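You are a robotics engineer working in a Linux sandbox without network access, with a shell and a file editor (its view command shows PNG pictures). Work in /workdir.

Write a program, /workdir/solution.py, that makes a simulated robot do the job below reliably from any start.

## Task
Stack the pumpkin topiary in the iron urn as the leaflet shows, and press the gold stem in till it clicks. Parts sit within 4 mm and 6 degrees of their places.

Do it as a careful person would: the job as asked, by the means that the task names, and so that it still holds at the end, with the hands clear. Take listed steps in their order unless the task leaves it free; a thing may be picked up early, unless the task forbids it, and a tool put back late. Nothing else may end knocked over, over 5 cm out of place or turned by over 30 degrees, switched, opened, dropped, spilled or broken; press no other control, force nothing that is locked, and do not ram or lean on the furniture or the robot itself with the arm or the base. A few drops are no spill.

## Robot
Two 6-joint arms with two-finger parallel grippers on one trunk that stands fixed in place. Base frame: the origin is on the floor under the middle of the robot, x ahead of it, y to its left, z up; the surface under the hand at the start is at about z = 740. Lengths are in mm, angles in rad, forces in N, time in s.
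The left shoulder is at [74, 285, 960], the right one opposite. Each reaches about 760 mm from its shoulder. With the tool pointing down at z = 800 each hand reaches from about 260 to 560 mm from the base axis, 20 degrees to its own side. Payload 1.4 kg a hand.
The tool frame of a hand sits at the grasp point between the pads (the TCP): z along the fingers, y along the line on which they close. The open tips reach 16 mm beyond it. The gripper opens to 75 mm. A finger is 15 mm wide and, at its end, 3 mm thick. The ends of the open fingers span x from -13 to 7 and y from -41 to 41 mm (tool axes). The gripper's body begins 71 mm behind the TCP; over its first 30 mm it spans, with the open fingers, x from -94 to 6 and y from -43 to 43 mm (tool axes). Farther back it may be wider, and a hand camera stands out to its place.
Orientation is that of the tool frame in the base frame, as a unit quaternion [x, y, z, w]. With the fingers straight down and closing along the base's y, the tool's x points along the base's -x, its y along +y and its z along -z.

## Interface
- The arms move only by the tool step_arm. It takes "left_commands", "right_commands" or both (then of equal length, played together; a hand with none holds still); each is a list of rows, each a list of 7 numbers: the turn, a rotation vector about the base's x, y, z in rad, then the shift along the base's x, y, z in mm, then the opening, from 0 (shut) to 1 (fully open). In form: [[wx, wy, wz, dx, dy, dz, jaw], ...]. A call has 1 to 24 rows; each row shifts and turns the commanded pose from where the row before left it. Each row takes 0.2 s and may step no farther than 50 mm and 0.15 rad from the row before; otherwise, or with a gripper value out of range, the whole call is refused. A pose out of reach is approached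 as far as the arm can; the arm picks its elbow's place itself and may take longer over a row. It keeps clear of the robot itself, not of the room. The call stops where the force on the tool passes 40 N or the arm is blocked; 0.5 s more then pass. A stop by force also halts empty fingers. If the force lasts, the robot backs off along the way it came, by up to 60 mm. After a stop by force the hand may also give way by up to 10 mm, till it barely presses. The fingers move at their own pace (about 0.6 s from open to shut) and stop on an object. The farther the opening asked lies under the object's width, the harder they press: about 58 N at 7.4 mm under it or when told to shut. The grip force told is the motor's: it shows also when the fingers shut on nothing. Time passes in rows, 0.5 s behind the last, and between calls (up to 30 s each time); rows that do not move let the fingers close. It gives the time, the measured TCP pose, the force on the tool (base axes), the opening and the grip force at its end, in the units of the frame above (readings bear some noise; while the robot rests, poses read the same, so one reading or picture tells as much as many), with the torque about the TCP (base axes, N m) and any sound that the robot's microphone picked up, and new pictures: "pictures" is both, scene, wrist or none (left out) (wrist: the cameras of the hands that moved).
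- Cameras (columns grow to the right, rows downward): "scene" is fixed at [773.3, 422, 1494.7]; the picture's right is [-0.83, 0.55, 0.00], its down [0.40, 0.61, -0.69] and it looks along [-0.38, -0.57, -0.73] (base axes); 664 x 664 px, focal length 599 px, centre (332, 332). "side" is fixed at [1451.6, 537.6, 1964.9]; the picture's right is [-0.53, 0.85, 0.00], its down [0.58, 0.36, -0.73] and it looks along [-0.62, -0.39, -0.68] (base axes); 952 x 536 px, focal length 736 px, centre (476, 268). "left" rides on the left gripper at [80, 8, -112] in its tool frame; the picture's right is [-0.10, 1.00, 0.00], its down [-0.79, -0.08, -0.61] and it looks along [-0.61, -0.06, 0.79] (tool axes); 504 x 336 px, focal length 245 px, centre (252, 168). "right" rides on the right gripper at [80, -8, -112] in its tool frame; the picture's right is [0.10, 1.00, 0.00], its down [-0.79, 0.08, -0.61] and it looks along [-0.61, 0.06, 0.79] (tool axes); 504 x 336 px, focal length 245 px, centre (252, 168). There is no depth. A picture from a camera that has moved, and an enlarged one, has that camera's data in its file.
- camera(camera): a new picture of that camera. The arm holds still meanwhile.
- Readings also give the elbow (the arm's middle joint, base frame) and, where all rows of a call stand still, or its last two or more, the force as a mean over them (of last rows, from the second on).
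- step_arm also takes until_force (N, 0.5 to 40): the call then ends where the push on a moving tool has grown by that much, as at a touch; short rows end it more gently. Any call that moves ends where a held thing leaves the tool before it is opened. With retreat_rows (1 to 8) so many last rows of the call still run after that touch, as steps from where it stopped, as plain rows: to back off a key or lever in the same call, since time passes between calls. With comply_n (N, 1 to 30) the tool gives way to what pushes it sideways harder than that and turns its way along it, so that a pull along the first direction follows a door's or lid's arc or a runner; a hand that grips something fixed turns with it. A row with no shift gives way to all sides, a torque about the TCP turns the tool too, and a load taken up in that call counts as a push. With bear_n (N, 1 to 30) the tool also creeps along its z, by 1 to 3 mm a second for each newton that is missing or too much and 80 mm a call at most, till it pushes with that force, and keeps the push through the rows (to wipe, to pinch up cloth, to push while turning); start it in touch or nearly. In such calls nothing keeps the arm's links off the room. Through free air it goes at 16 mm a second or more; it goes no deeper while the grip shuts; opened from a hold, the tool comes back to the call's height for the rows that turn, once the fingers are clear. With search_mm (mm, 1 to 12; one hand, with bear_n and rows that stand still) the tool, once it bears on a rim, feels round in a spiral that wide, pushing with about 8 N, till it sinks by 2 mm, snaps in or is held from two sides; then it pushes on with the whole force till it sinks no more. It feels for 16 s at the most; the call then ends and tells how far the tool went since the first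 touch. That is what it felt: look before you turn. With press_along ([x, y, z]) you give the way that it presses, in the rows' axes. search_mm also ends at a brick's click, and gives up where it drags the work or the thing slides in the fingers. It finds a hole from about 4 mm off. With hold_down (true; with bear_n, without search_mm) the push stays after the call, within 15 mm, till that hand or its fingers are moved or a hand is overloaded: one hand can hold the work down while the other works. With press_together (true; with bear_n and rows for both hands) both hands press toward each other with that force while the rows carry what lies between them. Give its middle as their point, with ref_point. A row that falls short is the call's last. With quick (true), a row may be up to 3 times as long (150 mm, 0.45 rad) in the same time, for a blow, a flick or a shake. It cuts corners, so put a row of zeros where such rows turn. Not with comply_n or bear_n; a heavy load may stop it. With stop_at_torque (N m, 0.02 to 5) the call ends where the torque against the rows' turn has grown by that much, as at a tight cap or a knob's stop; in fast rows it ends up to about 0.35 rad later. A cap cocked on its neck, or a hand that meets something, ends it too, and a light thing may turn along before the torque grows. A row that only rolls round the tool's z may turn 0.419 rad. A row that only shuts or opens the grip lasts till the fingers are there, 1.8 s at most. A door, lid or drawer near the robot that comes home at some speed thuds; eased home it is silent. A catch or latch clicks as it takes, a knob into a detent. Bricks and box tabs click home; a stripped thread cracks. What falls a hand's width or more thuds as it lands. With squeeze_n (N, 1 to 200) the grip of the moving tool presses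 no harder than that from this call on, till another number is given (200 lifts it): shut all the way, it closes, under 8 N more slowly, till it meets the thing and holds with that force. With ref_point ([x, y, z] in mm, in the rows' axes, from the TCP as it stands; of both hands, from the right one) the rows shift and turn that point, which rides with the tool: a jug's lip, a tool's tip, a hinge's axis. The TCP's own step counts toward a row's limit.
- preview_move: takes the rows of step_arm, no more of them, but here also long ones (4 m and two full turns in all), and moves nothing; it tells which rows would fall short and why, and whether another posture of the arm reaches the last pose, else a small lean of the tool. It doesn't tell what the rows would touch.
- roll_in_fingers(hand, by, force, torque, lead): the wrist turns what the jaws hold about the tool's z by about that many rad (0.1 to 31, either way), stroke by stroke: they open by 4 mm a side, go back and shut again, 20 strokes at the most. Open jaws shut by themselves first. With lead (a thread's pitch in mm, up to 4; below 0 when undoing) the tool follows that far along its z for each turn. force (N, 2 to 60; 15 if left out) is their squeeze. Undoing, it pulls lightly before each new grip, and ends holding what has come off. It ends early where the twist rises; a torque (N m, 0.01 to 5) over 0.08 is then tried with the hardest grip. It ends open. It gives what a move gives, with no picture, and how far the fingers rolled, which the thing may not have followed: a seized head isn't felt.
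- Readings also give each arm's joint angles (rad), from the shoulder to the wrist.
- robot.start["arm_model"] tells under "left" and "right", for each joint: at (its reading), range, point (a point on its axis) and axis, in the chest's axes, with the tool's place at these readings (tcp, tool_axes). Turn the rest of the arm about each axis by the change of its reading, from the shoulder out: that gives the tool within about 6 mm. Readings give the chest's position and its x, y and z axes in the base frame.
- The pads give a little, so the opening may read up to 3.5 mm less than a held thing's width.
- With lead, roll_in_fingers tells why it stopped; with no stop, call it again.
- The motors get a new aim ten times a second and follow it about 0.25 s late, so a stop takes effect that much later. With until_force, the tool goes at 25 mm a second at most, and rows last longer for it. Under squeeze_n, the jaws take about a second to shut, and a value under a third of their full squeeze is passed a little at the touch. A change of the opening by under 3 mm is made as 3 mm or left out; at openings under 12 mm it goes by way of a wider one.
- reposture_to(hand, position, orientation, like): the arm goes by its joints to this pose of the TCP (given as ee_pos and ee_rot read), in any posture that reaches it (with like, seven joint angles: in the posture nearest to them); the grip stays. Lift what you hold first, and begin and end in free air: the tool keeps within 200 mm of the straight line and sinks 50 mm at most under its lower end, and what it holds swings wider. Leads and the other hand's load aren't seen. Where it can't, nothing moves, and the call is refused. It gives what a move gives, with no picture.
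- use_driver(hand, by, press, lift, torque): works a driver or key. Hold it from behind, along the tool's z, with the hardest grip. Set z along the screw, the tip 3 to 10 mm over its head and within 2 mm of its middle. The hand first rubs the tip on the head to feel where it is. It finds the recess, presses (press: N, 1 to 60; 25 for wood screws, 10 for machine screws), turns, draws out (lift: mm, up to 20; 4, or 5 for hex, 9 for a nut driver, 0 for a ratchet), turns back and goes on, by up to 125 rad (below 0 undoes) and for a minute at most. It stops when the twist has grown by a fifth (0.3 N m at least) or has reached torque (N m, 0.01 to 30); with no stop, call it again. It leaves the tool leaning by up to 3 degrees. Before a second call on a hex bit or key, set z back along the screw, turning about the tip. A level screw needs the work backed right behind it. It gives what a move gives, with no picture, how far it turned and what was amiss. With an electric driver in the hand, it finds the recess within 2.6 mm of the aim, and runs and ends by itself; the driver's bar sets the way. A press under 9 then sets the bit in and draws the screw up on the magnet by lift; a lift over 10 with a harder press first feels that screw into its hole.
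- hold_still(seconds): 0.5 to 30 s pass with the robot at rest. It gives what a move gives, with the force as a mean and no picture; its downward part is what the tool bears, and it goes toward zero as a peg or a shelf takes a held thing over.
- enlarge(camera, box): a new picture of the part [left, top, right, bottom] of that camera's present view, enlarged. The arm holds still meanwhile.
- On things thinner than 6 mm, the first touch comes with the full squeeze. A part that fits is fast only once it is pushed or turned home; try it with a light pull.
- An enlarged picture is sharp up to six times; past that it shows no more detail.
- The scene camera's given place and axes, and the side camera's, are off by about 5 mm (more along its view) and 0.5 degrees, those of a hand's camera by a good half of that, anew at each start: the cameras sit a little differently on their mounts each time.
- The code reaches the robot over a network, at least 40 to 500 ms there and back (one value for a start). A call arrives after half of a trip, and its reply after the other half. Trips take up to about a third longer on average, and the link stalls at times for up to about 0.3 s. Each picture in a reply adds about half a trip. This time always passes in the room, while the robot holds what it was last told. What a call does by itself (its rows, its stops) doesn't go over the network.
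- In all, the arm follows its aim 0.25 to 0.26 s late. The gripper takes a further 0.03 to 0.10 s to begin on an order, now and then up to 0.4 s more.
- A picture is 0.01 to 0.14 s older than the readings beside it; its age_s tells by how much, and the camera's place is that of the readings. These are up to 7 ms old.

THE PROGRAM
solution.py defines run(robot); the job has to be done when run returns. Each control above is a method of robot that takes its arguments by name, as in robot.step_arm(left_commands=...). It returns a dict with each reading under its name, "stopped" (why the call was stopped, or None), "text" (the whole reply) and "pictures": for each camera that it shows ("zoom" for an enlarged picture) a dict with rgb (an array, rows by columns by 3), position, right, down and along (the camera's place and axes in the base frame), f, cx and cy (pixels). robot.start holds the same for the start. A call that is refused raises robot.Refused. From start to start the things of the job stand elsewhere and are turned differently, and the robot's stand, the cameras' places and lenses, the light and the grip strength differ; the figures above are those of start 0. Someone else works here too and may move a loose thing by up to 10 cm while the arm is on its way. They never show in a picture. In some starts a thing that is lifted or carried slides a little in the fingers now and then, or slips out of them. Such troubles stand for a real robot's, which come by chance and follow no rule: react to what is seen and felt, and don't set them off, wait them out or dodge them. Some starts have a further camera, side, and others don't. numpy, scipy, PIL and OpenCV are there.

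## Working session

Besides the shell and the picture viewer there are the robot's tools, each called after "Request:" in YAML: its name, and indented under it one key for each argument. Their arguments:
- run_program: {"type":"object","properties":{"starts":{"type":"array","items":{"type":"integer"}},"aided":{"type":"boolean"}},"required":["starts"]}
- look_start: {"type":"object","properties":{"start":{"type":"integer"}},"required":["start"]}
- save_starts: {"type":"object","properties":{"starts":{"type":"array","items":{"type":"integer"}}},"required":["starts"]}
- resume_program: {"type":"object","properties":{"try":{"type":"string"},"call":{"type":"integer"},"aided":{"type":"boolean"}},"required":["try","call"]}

Start 0 reads:
time: 0.0
left_ee_pos: [271.5, 21.7, 1004.4]
left_ee_rot: [0.003, 1.0, -0.003, -0.001]
left_ft_force: [-0.4, -0.6, 0.0]
left_ft_torque: [-0.03, -0.01, -0.04]
left_opening: 75.1
left_grip_force: 0.0
left_joint angles: [0.826, 0.424, 0.0, 1.213, 1.501, 1.564, 0.822]
left_elbow: [146.9, 205.1, 1201.0]
right_ee_pos: [305.9, -299.1, 1001.7]
right_ee_rot: [-0.003, 1.0, 0.003, 0.001]
right_ft_force: [-0.2, 1.2, 0.1]
right_ft_torque: [-0.01, -0.01, -0.02]
right_opening: 75.1
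right_grip_force: 0.0
right_joint angles: [0.0, 0.068, 0.0, 1.669, 1.403, 1.566, -0.003]
right_elbow: [98.0, -299.9, 1223.0]
chest position: [-0.0, 0.0, 960.1]
chest axes: [[1.0, 0.0, 0.0], [0.0, 1.0, 0.0], [0.0, 0.0, 1.0]]
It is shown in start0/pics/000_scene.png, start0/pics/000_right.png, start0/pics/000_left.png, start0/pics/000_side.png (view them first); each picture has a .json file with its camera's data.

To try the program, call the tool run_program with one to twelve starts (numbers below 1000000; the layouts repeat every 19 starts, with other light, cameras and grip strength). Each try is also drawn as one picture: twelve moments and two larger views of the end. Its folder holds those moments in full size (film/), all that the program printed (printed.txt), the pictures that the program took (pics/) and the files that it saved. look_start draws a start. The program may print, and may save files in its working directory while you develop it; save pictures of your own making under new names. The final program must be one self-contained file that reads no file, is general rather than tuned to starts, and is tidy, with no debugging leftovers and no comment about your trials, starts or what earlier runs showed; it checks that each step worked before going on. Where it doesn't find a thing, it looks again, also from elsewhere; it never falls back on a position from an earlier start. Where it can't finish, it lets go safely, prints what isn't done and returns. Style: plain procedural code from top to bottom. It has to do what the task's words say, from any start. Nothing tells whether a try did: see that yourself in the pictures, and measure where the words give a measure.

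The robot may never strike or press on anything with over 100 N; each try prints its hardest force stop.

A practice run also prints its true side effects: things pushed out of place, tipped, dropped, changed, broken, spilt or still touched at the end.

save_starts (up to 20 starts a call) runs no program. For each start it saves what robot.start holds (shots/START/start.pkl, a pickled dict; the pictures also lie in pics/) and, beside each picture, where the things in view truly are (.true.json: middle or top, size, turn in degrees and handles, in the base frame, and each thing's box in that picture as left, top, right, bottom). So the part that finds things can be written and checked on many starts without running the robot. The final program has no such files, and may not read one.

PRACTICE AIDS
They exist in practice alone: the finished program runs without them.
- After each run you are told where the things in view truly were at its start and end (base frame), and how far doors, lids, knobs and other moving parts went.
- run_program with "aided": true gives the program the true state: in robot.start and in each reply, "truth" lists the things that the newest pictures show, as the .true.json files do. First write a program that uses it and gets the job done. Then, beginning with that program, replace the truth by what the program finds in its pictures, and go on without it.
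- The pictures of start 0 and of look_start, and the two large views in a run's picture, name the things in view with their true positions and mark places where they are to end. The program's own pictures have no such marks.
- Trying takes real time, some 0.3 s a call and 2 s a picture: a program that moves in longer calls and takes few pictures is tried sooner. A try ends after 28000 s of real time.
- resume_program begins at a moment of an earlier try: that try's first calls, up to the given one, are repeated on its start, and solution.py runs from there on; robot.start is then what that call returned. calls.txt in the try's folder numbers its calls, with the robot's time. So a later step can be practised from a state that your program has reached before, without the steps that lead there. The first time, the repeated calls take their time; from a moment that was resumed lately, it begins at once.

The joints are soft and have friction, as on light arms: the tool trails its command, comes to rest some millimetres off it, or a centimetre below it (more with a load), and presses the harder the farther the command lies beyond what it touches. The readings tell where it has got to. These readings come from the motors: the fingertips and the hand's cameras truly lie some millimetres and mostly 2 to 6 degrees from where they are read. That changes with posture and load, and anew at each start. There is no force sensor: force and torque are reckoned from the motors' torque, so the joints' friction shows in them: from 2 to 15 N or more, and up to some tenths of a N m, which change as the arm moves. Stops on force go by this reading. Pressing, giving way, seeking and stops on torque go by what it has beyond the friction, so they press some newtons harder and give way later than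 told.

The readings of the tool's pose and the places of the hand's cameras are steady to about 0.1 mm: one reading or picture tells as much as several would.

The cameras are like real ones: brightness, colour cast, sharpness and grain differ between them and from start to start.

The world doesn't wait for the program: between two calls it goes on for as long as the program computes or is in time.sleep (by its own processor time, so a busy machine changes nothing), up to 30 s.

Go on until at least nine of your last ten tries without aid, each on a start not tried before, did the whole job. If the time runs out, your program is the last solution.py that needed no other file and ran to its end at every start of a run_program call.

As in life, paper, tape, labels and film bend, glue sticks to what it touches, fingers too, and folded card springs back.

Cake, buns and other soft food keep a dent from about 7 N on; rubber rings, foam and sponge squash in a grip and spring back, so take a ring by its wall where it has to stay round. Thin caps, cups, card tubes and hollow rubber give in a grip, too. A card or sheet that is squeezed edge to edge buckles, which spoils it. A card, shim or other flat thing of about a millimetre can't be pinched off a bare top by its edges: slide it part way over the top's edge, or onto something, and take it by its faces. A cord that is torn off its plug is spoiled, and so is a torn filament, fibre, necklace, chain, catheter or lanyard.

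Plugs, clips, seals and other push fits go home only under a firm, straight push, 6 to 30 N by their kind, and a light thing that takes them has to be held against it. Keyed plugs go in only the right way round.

```bash
cd /workdir; ls -laR . | head -60; for f in start0/pics/*.json; do echo $f; cat $f; echo; done; nproc; python3 -V
```

```text
.:
total 16
drwxr-xr-x  4 agent agent 4096 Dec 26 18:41 .
drwxr-xr-x 22 root  root  4096 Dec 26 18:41 ..
drwxr-xr-x  2 agent agent 4096 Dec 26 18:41 pics
drwxr-xr-x  3 agent agent 4096 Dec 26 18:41 start0

./pics:
total 8
drwxr-xr-x 2 agent agent 4096 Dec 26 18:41 .
drwxr-xr-x 4 agent agent 4096 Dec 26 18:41 ..

./start0:
total 12
drwxr-xr-x 3 agent agent 4096 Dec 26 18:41 .
drwxr-xr-x 4 agent agent 4096 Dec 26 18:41 ..
drwxr-xr-x 2 agent agent 4096 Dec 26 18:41 pics

./start0/pics:
total 1820
drwxr-xr-x 2 agent agent   4096 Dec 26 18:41 .
drwxr-xr-x 3 agent agent   4096 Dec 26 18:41 ..
-rw-r--r-- 1 agent agent    197 Jan  1  1970 000_left.json
-rw-r--r-- 1 agent agent 277687 Jan  1  1970 000_left.png
-rw-r--r-- 1 agent agent    197 Jan  1  1970 000_right.json
-rw-r--r-- 1 agent agent 253983 Jan  1  1970 000_right.png
-rw-r--r-- 1 agent agent    196 Jan  1  1970 000_scene.json
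-rw-r--r-- 1 agent agent 555790 Jan  1  1970 000_scene.png
-rw-r--r-- 1 agent agent    196 Jan  1  1970 000_side.json
-rw-r--r-- 1 agent agent 742892 Jan  1  1970 000_side.png
start0/pics/000_left.json
{"position": [191.8, 30.7, 1115.9], "right": [0.1007, 0.9949, -0.0067], "down": [0.7882, -0.0756, 0.6107], "along": [0.6071, -0.0668, -0.7918], "f": 244.9, "cx": 252.0, "cy": 168.0, "age_s": 0.032}
start0/pics/000_right.json
{"position": [225.1, -308.7, 1112.8], "right": [-0.1031, 0.9947, 0.0063], "down": [0.7859, 0.0776, 0.6133], "along": [0.6096, 0.0683, -0.7898], "f": 244.9, "cx": 252.0, "cy": 168.0, "age_s": 0.043}
start0/pics/000_scene.json
{"position": [773.3, 422.0, 1494.7], "right": [-0.8348, 0.5505, 0.0], "down": [0.4005, 0.6073, -0.6861], "along": [-0.3777, -0.5728, -0.7275], "f": 598.6, "cx": 332.0, "cy": 332.0, "age_s": 0.038}
start0/pics/000_side.json
{"position": [1451.6, 537.6, 1964.9], "right": [-0.5258, 0.8506, 0.0], "down": [0.5786, 0.3577, -0.733], "along": [-0.6235, -0.3854, -0.6802], "f": 736.3, "cx": 476.0, "cy": 268.0, "age_s": 0.028}
2
Python 3.13.15
```

View /workdir/start0/pics/000_scene.png

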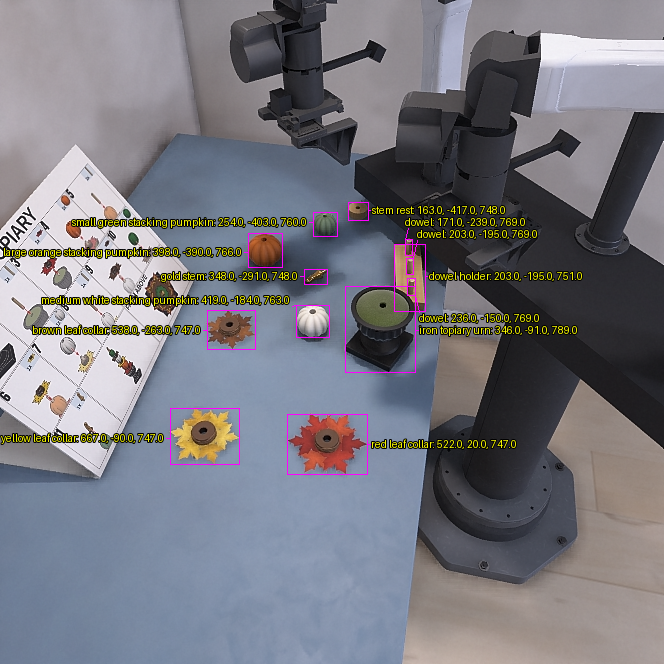

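View /workdir/start0/pics/000_right.png

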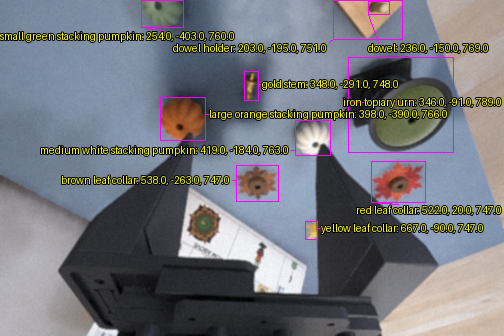

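View /workdir/start0/pics/000_left.png

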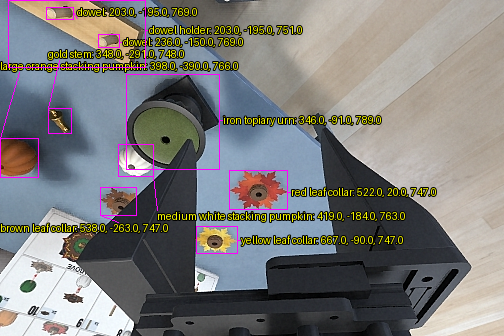

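View /workdir/start0/pics/000_side.png

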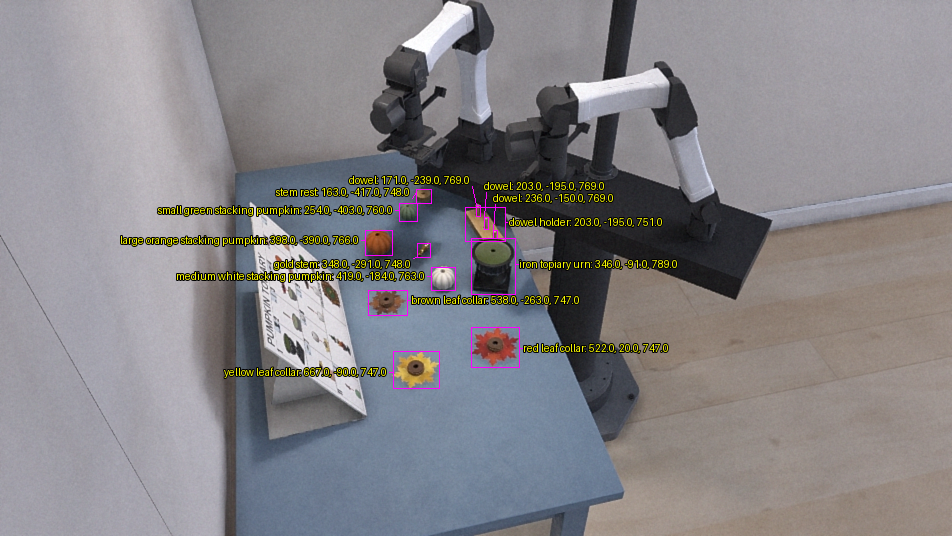

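Request:
save_starts:
  starts: [0,1,2,3,4,5,6,7,8,9,10,11,12,13,14,15,16,17,18]

```text
shots/0: start.pkl, pics/000_scene.true.json, pics/000_right.true.json, pics/000_left.true.json, pics/000_side.true.json
shots/1: start.pkl, pics/000_scene.true.json, pics/000_right.true.json, pics/000_left.true.json, pics/000_side.true.json
shots/2: start.pkl, pics/000_scene.true.json, pics/000_right.true.json, pics/000_left.true.json, pics/000_side.true.json
shots/3: start.pkl, pics/000_scene.true.json, pics/000_right.true.json, pics/000_left.true.json, pics/000_side.true.json
shots/4: start.pkl, pics/000_scene.true.json, pics/000_right.true.json, pics/000_left.true.json, pics/000_side.true.json
shots/5: start.pkl, pics/000_scene.true.json, pics/000_right.true.json, pics/000_left.true.json, pics/000_side.true.json
shots/6: start.pkl, pics/000_scene.true.json, pics/000_right.true.json, pics/000_left.true.json, pics/000_side.true.json
shots/7: start.pkl, pics/000_scene.true.json, pics/000_right.true.json, pics/000_left.true.json, pics/000_side.true.json
shots/8: start.pkl, pics/000_scene.true.json, pics/000_right.true.json, pics/000_left.true.json, pics/000_side.true.json
shots/9: start.pkl, pics/000_scene.true.json, pics/000_right.true.json, pics/000_left.true.json, pics/000_side.true.json
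shots/10: start.pkl, pics/000_scene.true.json, pics/000_right.true.json, pics/000_left.true.json, pics/000_side.true.json
shots/11: start.pkl, pics/000_scene.true.json, pics/000_right.true.json, pics/000_left.true.json, pics/000_side.true.json
shots/12: start.pkl, pics/000_scene.true.json, pics/000_right.true.json, pics/000_left.true.json, pics/000_side.true.json
shots/13: start.pkl, pics/000_scene.true.json, pics/000_right.true.json, pics/000_left.true.json, pics/000_side.true.json
shots/14: start.pkl, pics/000_scene.true.json, pics/000_right.true.json, pics/000_left.true.json, pics/000_side.true.json
shots/15: start.pkl, pics/000_scene.true.json, pics/000_right.true.json, pics/000_left.true.json, pics/000_side.true.json
shots/16: start.pkl, pics/000_scene.true.json, pics/000_right.true.json, pics/000_left.true.json, pics/000_side.true.json
shots/17: start.pkl, pics/000_scene.true.json, pics/000_right.true.json, pics/000_left.true.json, pics/000_side.true.json
shots/18: start.pkl, pics/000_scene.true.json, pics/000_right.true.json, pics/000_left.true.json, pics/000_side.true.json
```

```bash
cd /workdir; ls -R shots/0 shots/1; cat shots/0/pics/000_scene.true.json; python3 -c "
import pickle
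d=pickle.load(open('shots/0/start.pkl','rb'))
for k,v in d.items():
    if k!='pictures': print(k,':',v)
print({k:{a:(b if a!='rgb' else b.shape) for a,b in v.items()} for k,v in d['pictures'].items()})
"; pip list 2>/dev/null; free -g; which gcc g++ cc
```

```text
shots/0:
pics
start.pkl

shots/0/pics:
000_left.json
000_left.png
000_left.true.json
000_right.json
000_right.png
000_right.true.json
000_scene.json
000_scene.png
000_scene.true.json
000_side.json
000_side.png
000_side.true.json

shots/1:
pics
start.pkl

shots/1/pics:
000_left.json
000_left.png
000_left.true.json
000_right.json
000_right.png
000_right.true.json
000_scene.json
000_scene.png
000_scene.true.json
000_side.json
000_side.png
000_side.true.json
{"time_s": 0.0, "things": [{"name": "iron topiary urn", "centre": [346.0, -91.0, 789.0], "size": [100.0, 100.0, 98.0], "yaw": -66.0, "tilt": 0, "foot_top_z": [740.0, 838.0], "box": [345, 286, 415, 372]}, {"name": "dowel", "centre": [236.0, -150.0, 769.0], "size": [10.0, 10.0, 47.0], "yaw": -126.0, "tilt": 0, "foot_top_z": [746.0, 793.0], "box": [407, 278, 415, 295]}, {"name": "red leaf collar", "centre": [522.0, 20.0, 747.0], "size": [118.0, 102.0, 14.0], "yaw": -96.0, "tilt": 0, "foot_top_z": [740.0, 754.0], "box": [287, 414, 367, 474]}, {"name": "large orange stacking pumpkin", "centre": [398.0, -390.0, 766.0], "size": [65.0, 65.0, 52.0], "yaw": -157.0, "tilt": 0, "foot_top_z": [740.0, 792.0], "box": [248, 233, 282, 267]}, {"name": "dowel", "centre": [203.0, -195.0, 769.0], "size": [10.0, 10.0, 47.0], "yaw": -126.0, "tilt": 0, "foot_top_z": [746.0, 793.0], "box": [406, 258, 413, 274]}, {"name": "yellow leaf collar", "centre": [667.0, -90.0, 747.0], "size": [106.0, 92.0, 14.0], "yaw": -159.0, "tilt": 0, "foot_top_z": [740.0, 754.0], "box": [170, 408, 239, 464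]}, {"name": "medium white stacking pumpkin", "centre": [419.0, -184.0, 763.0], "size": [55.0, 55.0, 46.0], "yaw": 116.0, "tilt": 0, "foot_top_z": [740.0, 786.0], "box": [296, 305, 329, 337]}, {"name": "dowel", "centre": [171.0, -239.0, 769.0], "size": [10.0, 10.0, 47.0], "yaw": -126.0, "tilt": 0, "foot_top_z": [746.0, 793.0], "box": [405, 239, 412, 255]}, {"name": "brown leaf collar", "centre": [538.0, -263.0, 747.0], "size": [94.0, 81.0, 14.0], "yaw": 68.0, "tilt": 0, "foot_top_z": [740.0, 754.0], "box": [207, 310, 255, 349]}, {"name": "small green stacking pumpkin", "centre": [254.0, -403.0, 760.0], "size": [46.0, 46.0, 40.0], "yaw": 153.0, "tilt": 0, "foot_top_z": [740.0, 780.0], "box": [313, 212, 337, 236]}, {"name": "gold stem", "centre": [348.0, -291.0, 748.0], "size": [24.0, 20.0, 49.0], "yaw": 70.0, "tilt": 106, "foot_top_z": [726.0, 769.0], "box": [304, 269, 327, 284]}, {"name": "dowel holder", "centre": [203.0, -195.0, 751.0], "size": [160.0, 50.0, 22.0], "yaw": -126.0, "tilt": 0, "foot_top_z": [740.0, 762.0], "box": [394, 244, 425, 311]}, {"name": "stem rest", "centre": [163.0, -417.0, 748.0], "size": [40.0, 40.0, 16.0], "yaw": -135.0, "tilt": 0, "foot_top_z": [740.0, 756.0], "box": [348, 202, 368, 220]}]}stopped : None
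text : time: 0.0
left_ee_pos: [271.5, 21.7, 1004.4]
left_ee_rot: [0.003, 1.0, -0.003, -0.001]
left_ft_force: [-0.4, -0.6, 0.0]
left_ft_torque: [-0.03, -0.01, -0.04]
left_opening: 75.1
left_grip_force: 0.0
left_joint angles: [0.826, 0.424, 0.0, 1.213, 1.501, 1.564, 0.822]
left_elbow: [146.9, 205.1, 1201.0]
right_ee_pos: [305.9, -299.1, 1001.7]
right_ee_rot: [-0.003, 1.0, 0.003, 0.001]
right_ft_force: [-0.2, 1.2, 0.1]
right_ft_torque: [-0.01, -0.01, -0.02]
right_opening: 75.1
right_grip_force: 0.0
right_joint angles: [0.0, 0.068, 0.0, 1.669, 1.403, 1.566, -0.003]
right_elbow: [98.0, -299.9, 1223.0]
chest position: [-0.0, 0.0, 960.1]
chest axes: [[1.0, 0.0, 0.0], [0.0, 1.0, 0.0], [0.0, 0.0, 1.0]]
time : 0.0
left_ee_pos : [271.5, 21.7, 1004.4]
left_ee_rot : [0.003, 1.0, -0.003, -0.001]
left_ft_force : [-0.4, -0.6, 0.0]
left_ft_torque : [-0.03, -0.01, -0.04]
left_opening : 75.1
left_grip_force : 0.0
left_joint angles : [0.826, 0.424, 0.0, 1.213, 1.501, 1.564, 0.822]
left_elbow : [146.9, 205.1, 1201.0]
right_ee_pos : [305.9, -299.1, 1001.7]
right_ee_rot : [-0.003, 1.0, 0.003, 0.001]
right_ft_force : [-0.2, 1.2, 0.1]
right_ft_torque : [-0.01, -0.01, -0.02]
right_opening : 75.1
right_grip_force : 0.0
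right_joint angles : [0.0, 0.068, 0.0, 1.669, 1.403, 1.566, -0.003]
right_elbow : [98.0, -299.9, 1223.0]
chest position : [-0.0, 0.0, 960.1]
chest axes : [[1.0, 0.0, 0.0], [0.0, 1.0, 0.0], [0.0, 0.0, 1.0]]
arm_model : {'left': {'at': [0.82572, 0.42377, 0.0, 1.21248, 1.50133, 1.56382, 0.82135], 'range': [[-2.58309, 3.01942], [-1.53589, 2.05949], [0.0, 0.0], [0.03491, 3.05433], [-1.53589, 1.53589], [0.03491, 3.10669], [-2.05949, 2.05949]], 'point': [[60.0, 300.0, -40.9], [73.5, 285.3, 0.0], [73.5, 285.3, 0.0], [147.2, 205.5, 240.6], [315.6, 22.9, 284.5], [342.6, -6.3, 210.6], [315.7, 22.4, 175.2]], 'axis': [[0.0, 0.0, -1.0], [0.735, 0.6781, 0.0], [0.0, 0.0, 0.0], [0.735, 0.6781, 0.0], [0.735, 0.6781, 0.0], [0.6781, -0.735, 0.004], [0.0024, 0.0076, 1.0]], 'slides': [False, False, False, False, False, False, False], 'tcp': [271.4, 21.6, 44.3], 'tool_axes': [[-1.0, 0.0044, 0.0024], [0.0044, 1.0, -0.0076], [-0.0024, -0.0076, -1.0]]}, 'right': {'at': [0.0007, 0.06894, 0.0, 1.66888, 1.4029, 1.56521, -0.00367], 'range': [[-2.58309, 3.01942], [-1.53589, 2.05949], [0.0, 0.0], [0.03491, 3.05433], [-1.53589, 1.53589], [0.03491, 3.10669], [-2.05949, 2.05949]], 'point': [[60.0, -300.0, -40.9], [80.0, -300.0, 0.0], [80.0, -300.0, 0.0], [98.2, -299.9, 263.4], [349.7, -299.8, 281.8], [389.3, -299.7, 207.9], [349.9, -299.6, 172.5]], 'axis': [[0.0, 0.0, 1.0], [-0.0008, 1.0, 0.0], [0.0, 0.0, 0.0], [-0.0008, 1.0, 0.0], [-0.0008, 1.0, 0.0], [-1.0, -0.0008, -0.001], [0.001, 0.0055, -1.0]], 'slides': [False, False, False, False, False, False, False], 'tcp': [306.0, -299.1, 41.5], 'tool_axes': [[-1.0, -0.0045, -0.001], [-0.0045, 1.0, 0.0055], [0.001, 0.0055, -1.0]]}}
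{'scene': {'position': array([ 773.3,  422. , 1494.7]), 'right': array([-0.8348,  0.5505,  0.    ]), 'down': array([ 0.4005,  0.6073, -0.6861]), 'along': array([-0.3777, -0.5728, -0.7275]), 'f': 598.6, 'cx': 332.0, 'cy': 332.0, 'age_s': 0.038, 'rgb': (664, 664, 3)}, 'right': {'position': array([ 225.1, -308.7, 1112.8]), 'right': array([-0.1031,  0.9947,  0.0063]), 'down': array([0.7859, 0.0776, 0.6133]), 'along': array([ 0.6096,  0.0683, -0.7898]), 'f': 244.9, 'cx': 252.0, 'cy': 168.0, 'age_s': 0.043, 'rgb': (336, 504, 3)}, 'left': {'position': array([ 191.8,   30.7, 1115.9]), 'right': array([ 0.1007,  0.9949, -0.0067]), 'down': array([ 0.7882, -0.0756,  0.6107]), 'along': array([ 0.6071, -0.0668, -0.7918]), 'f': 244.9, 'cx': 252.0, 'cy': 168.0, 'age_s': 0.032, 'rgb': (336, 504, 3)}, 'side': {'position': array([1451.6,  537.6, 1964.9]), 'right': array([-0.5258,  0.8506,  0.    ]), 'down': array([ 0.5786,  0.3577, -0.733 ]), 'along': array([-0.6235, -0.3854, -0.6802]), 'f': 736.3, 'cx': 476.0, 'cy': 268.0, 'age_s': 0.028, 'rgb': (536, 952, 3)}}
               total        used        free      shared  buff/cache   available
Mem:               3           0           3           0           0           3
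Swap:              0           0           0which: no gcc in (/usr/local/sbin:/usr/local/bin:/usr/sbin:/usr/bin:/sbin:/bin)
which: no g++ in (/usr/local/sbin:/usr/local/bin:/usr/sbin:/usr/bin:/sbin:/bin)
which: no cc in (/usr/local/sbin:/usr/local/bin:/usr/sbin:/usr/bin:/sbin:/bin)
```

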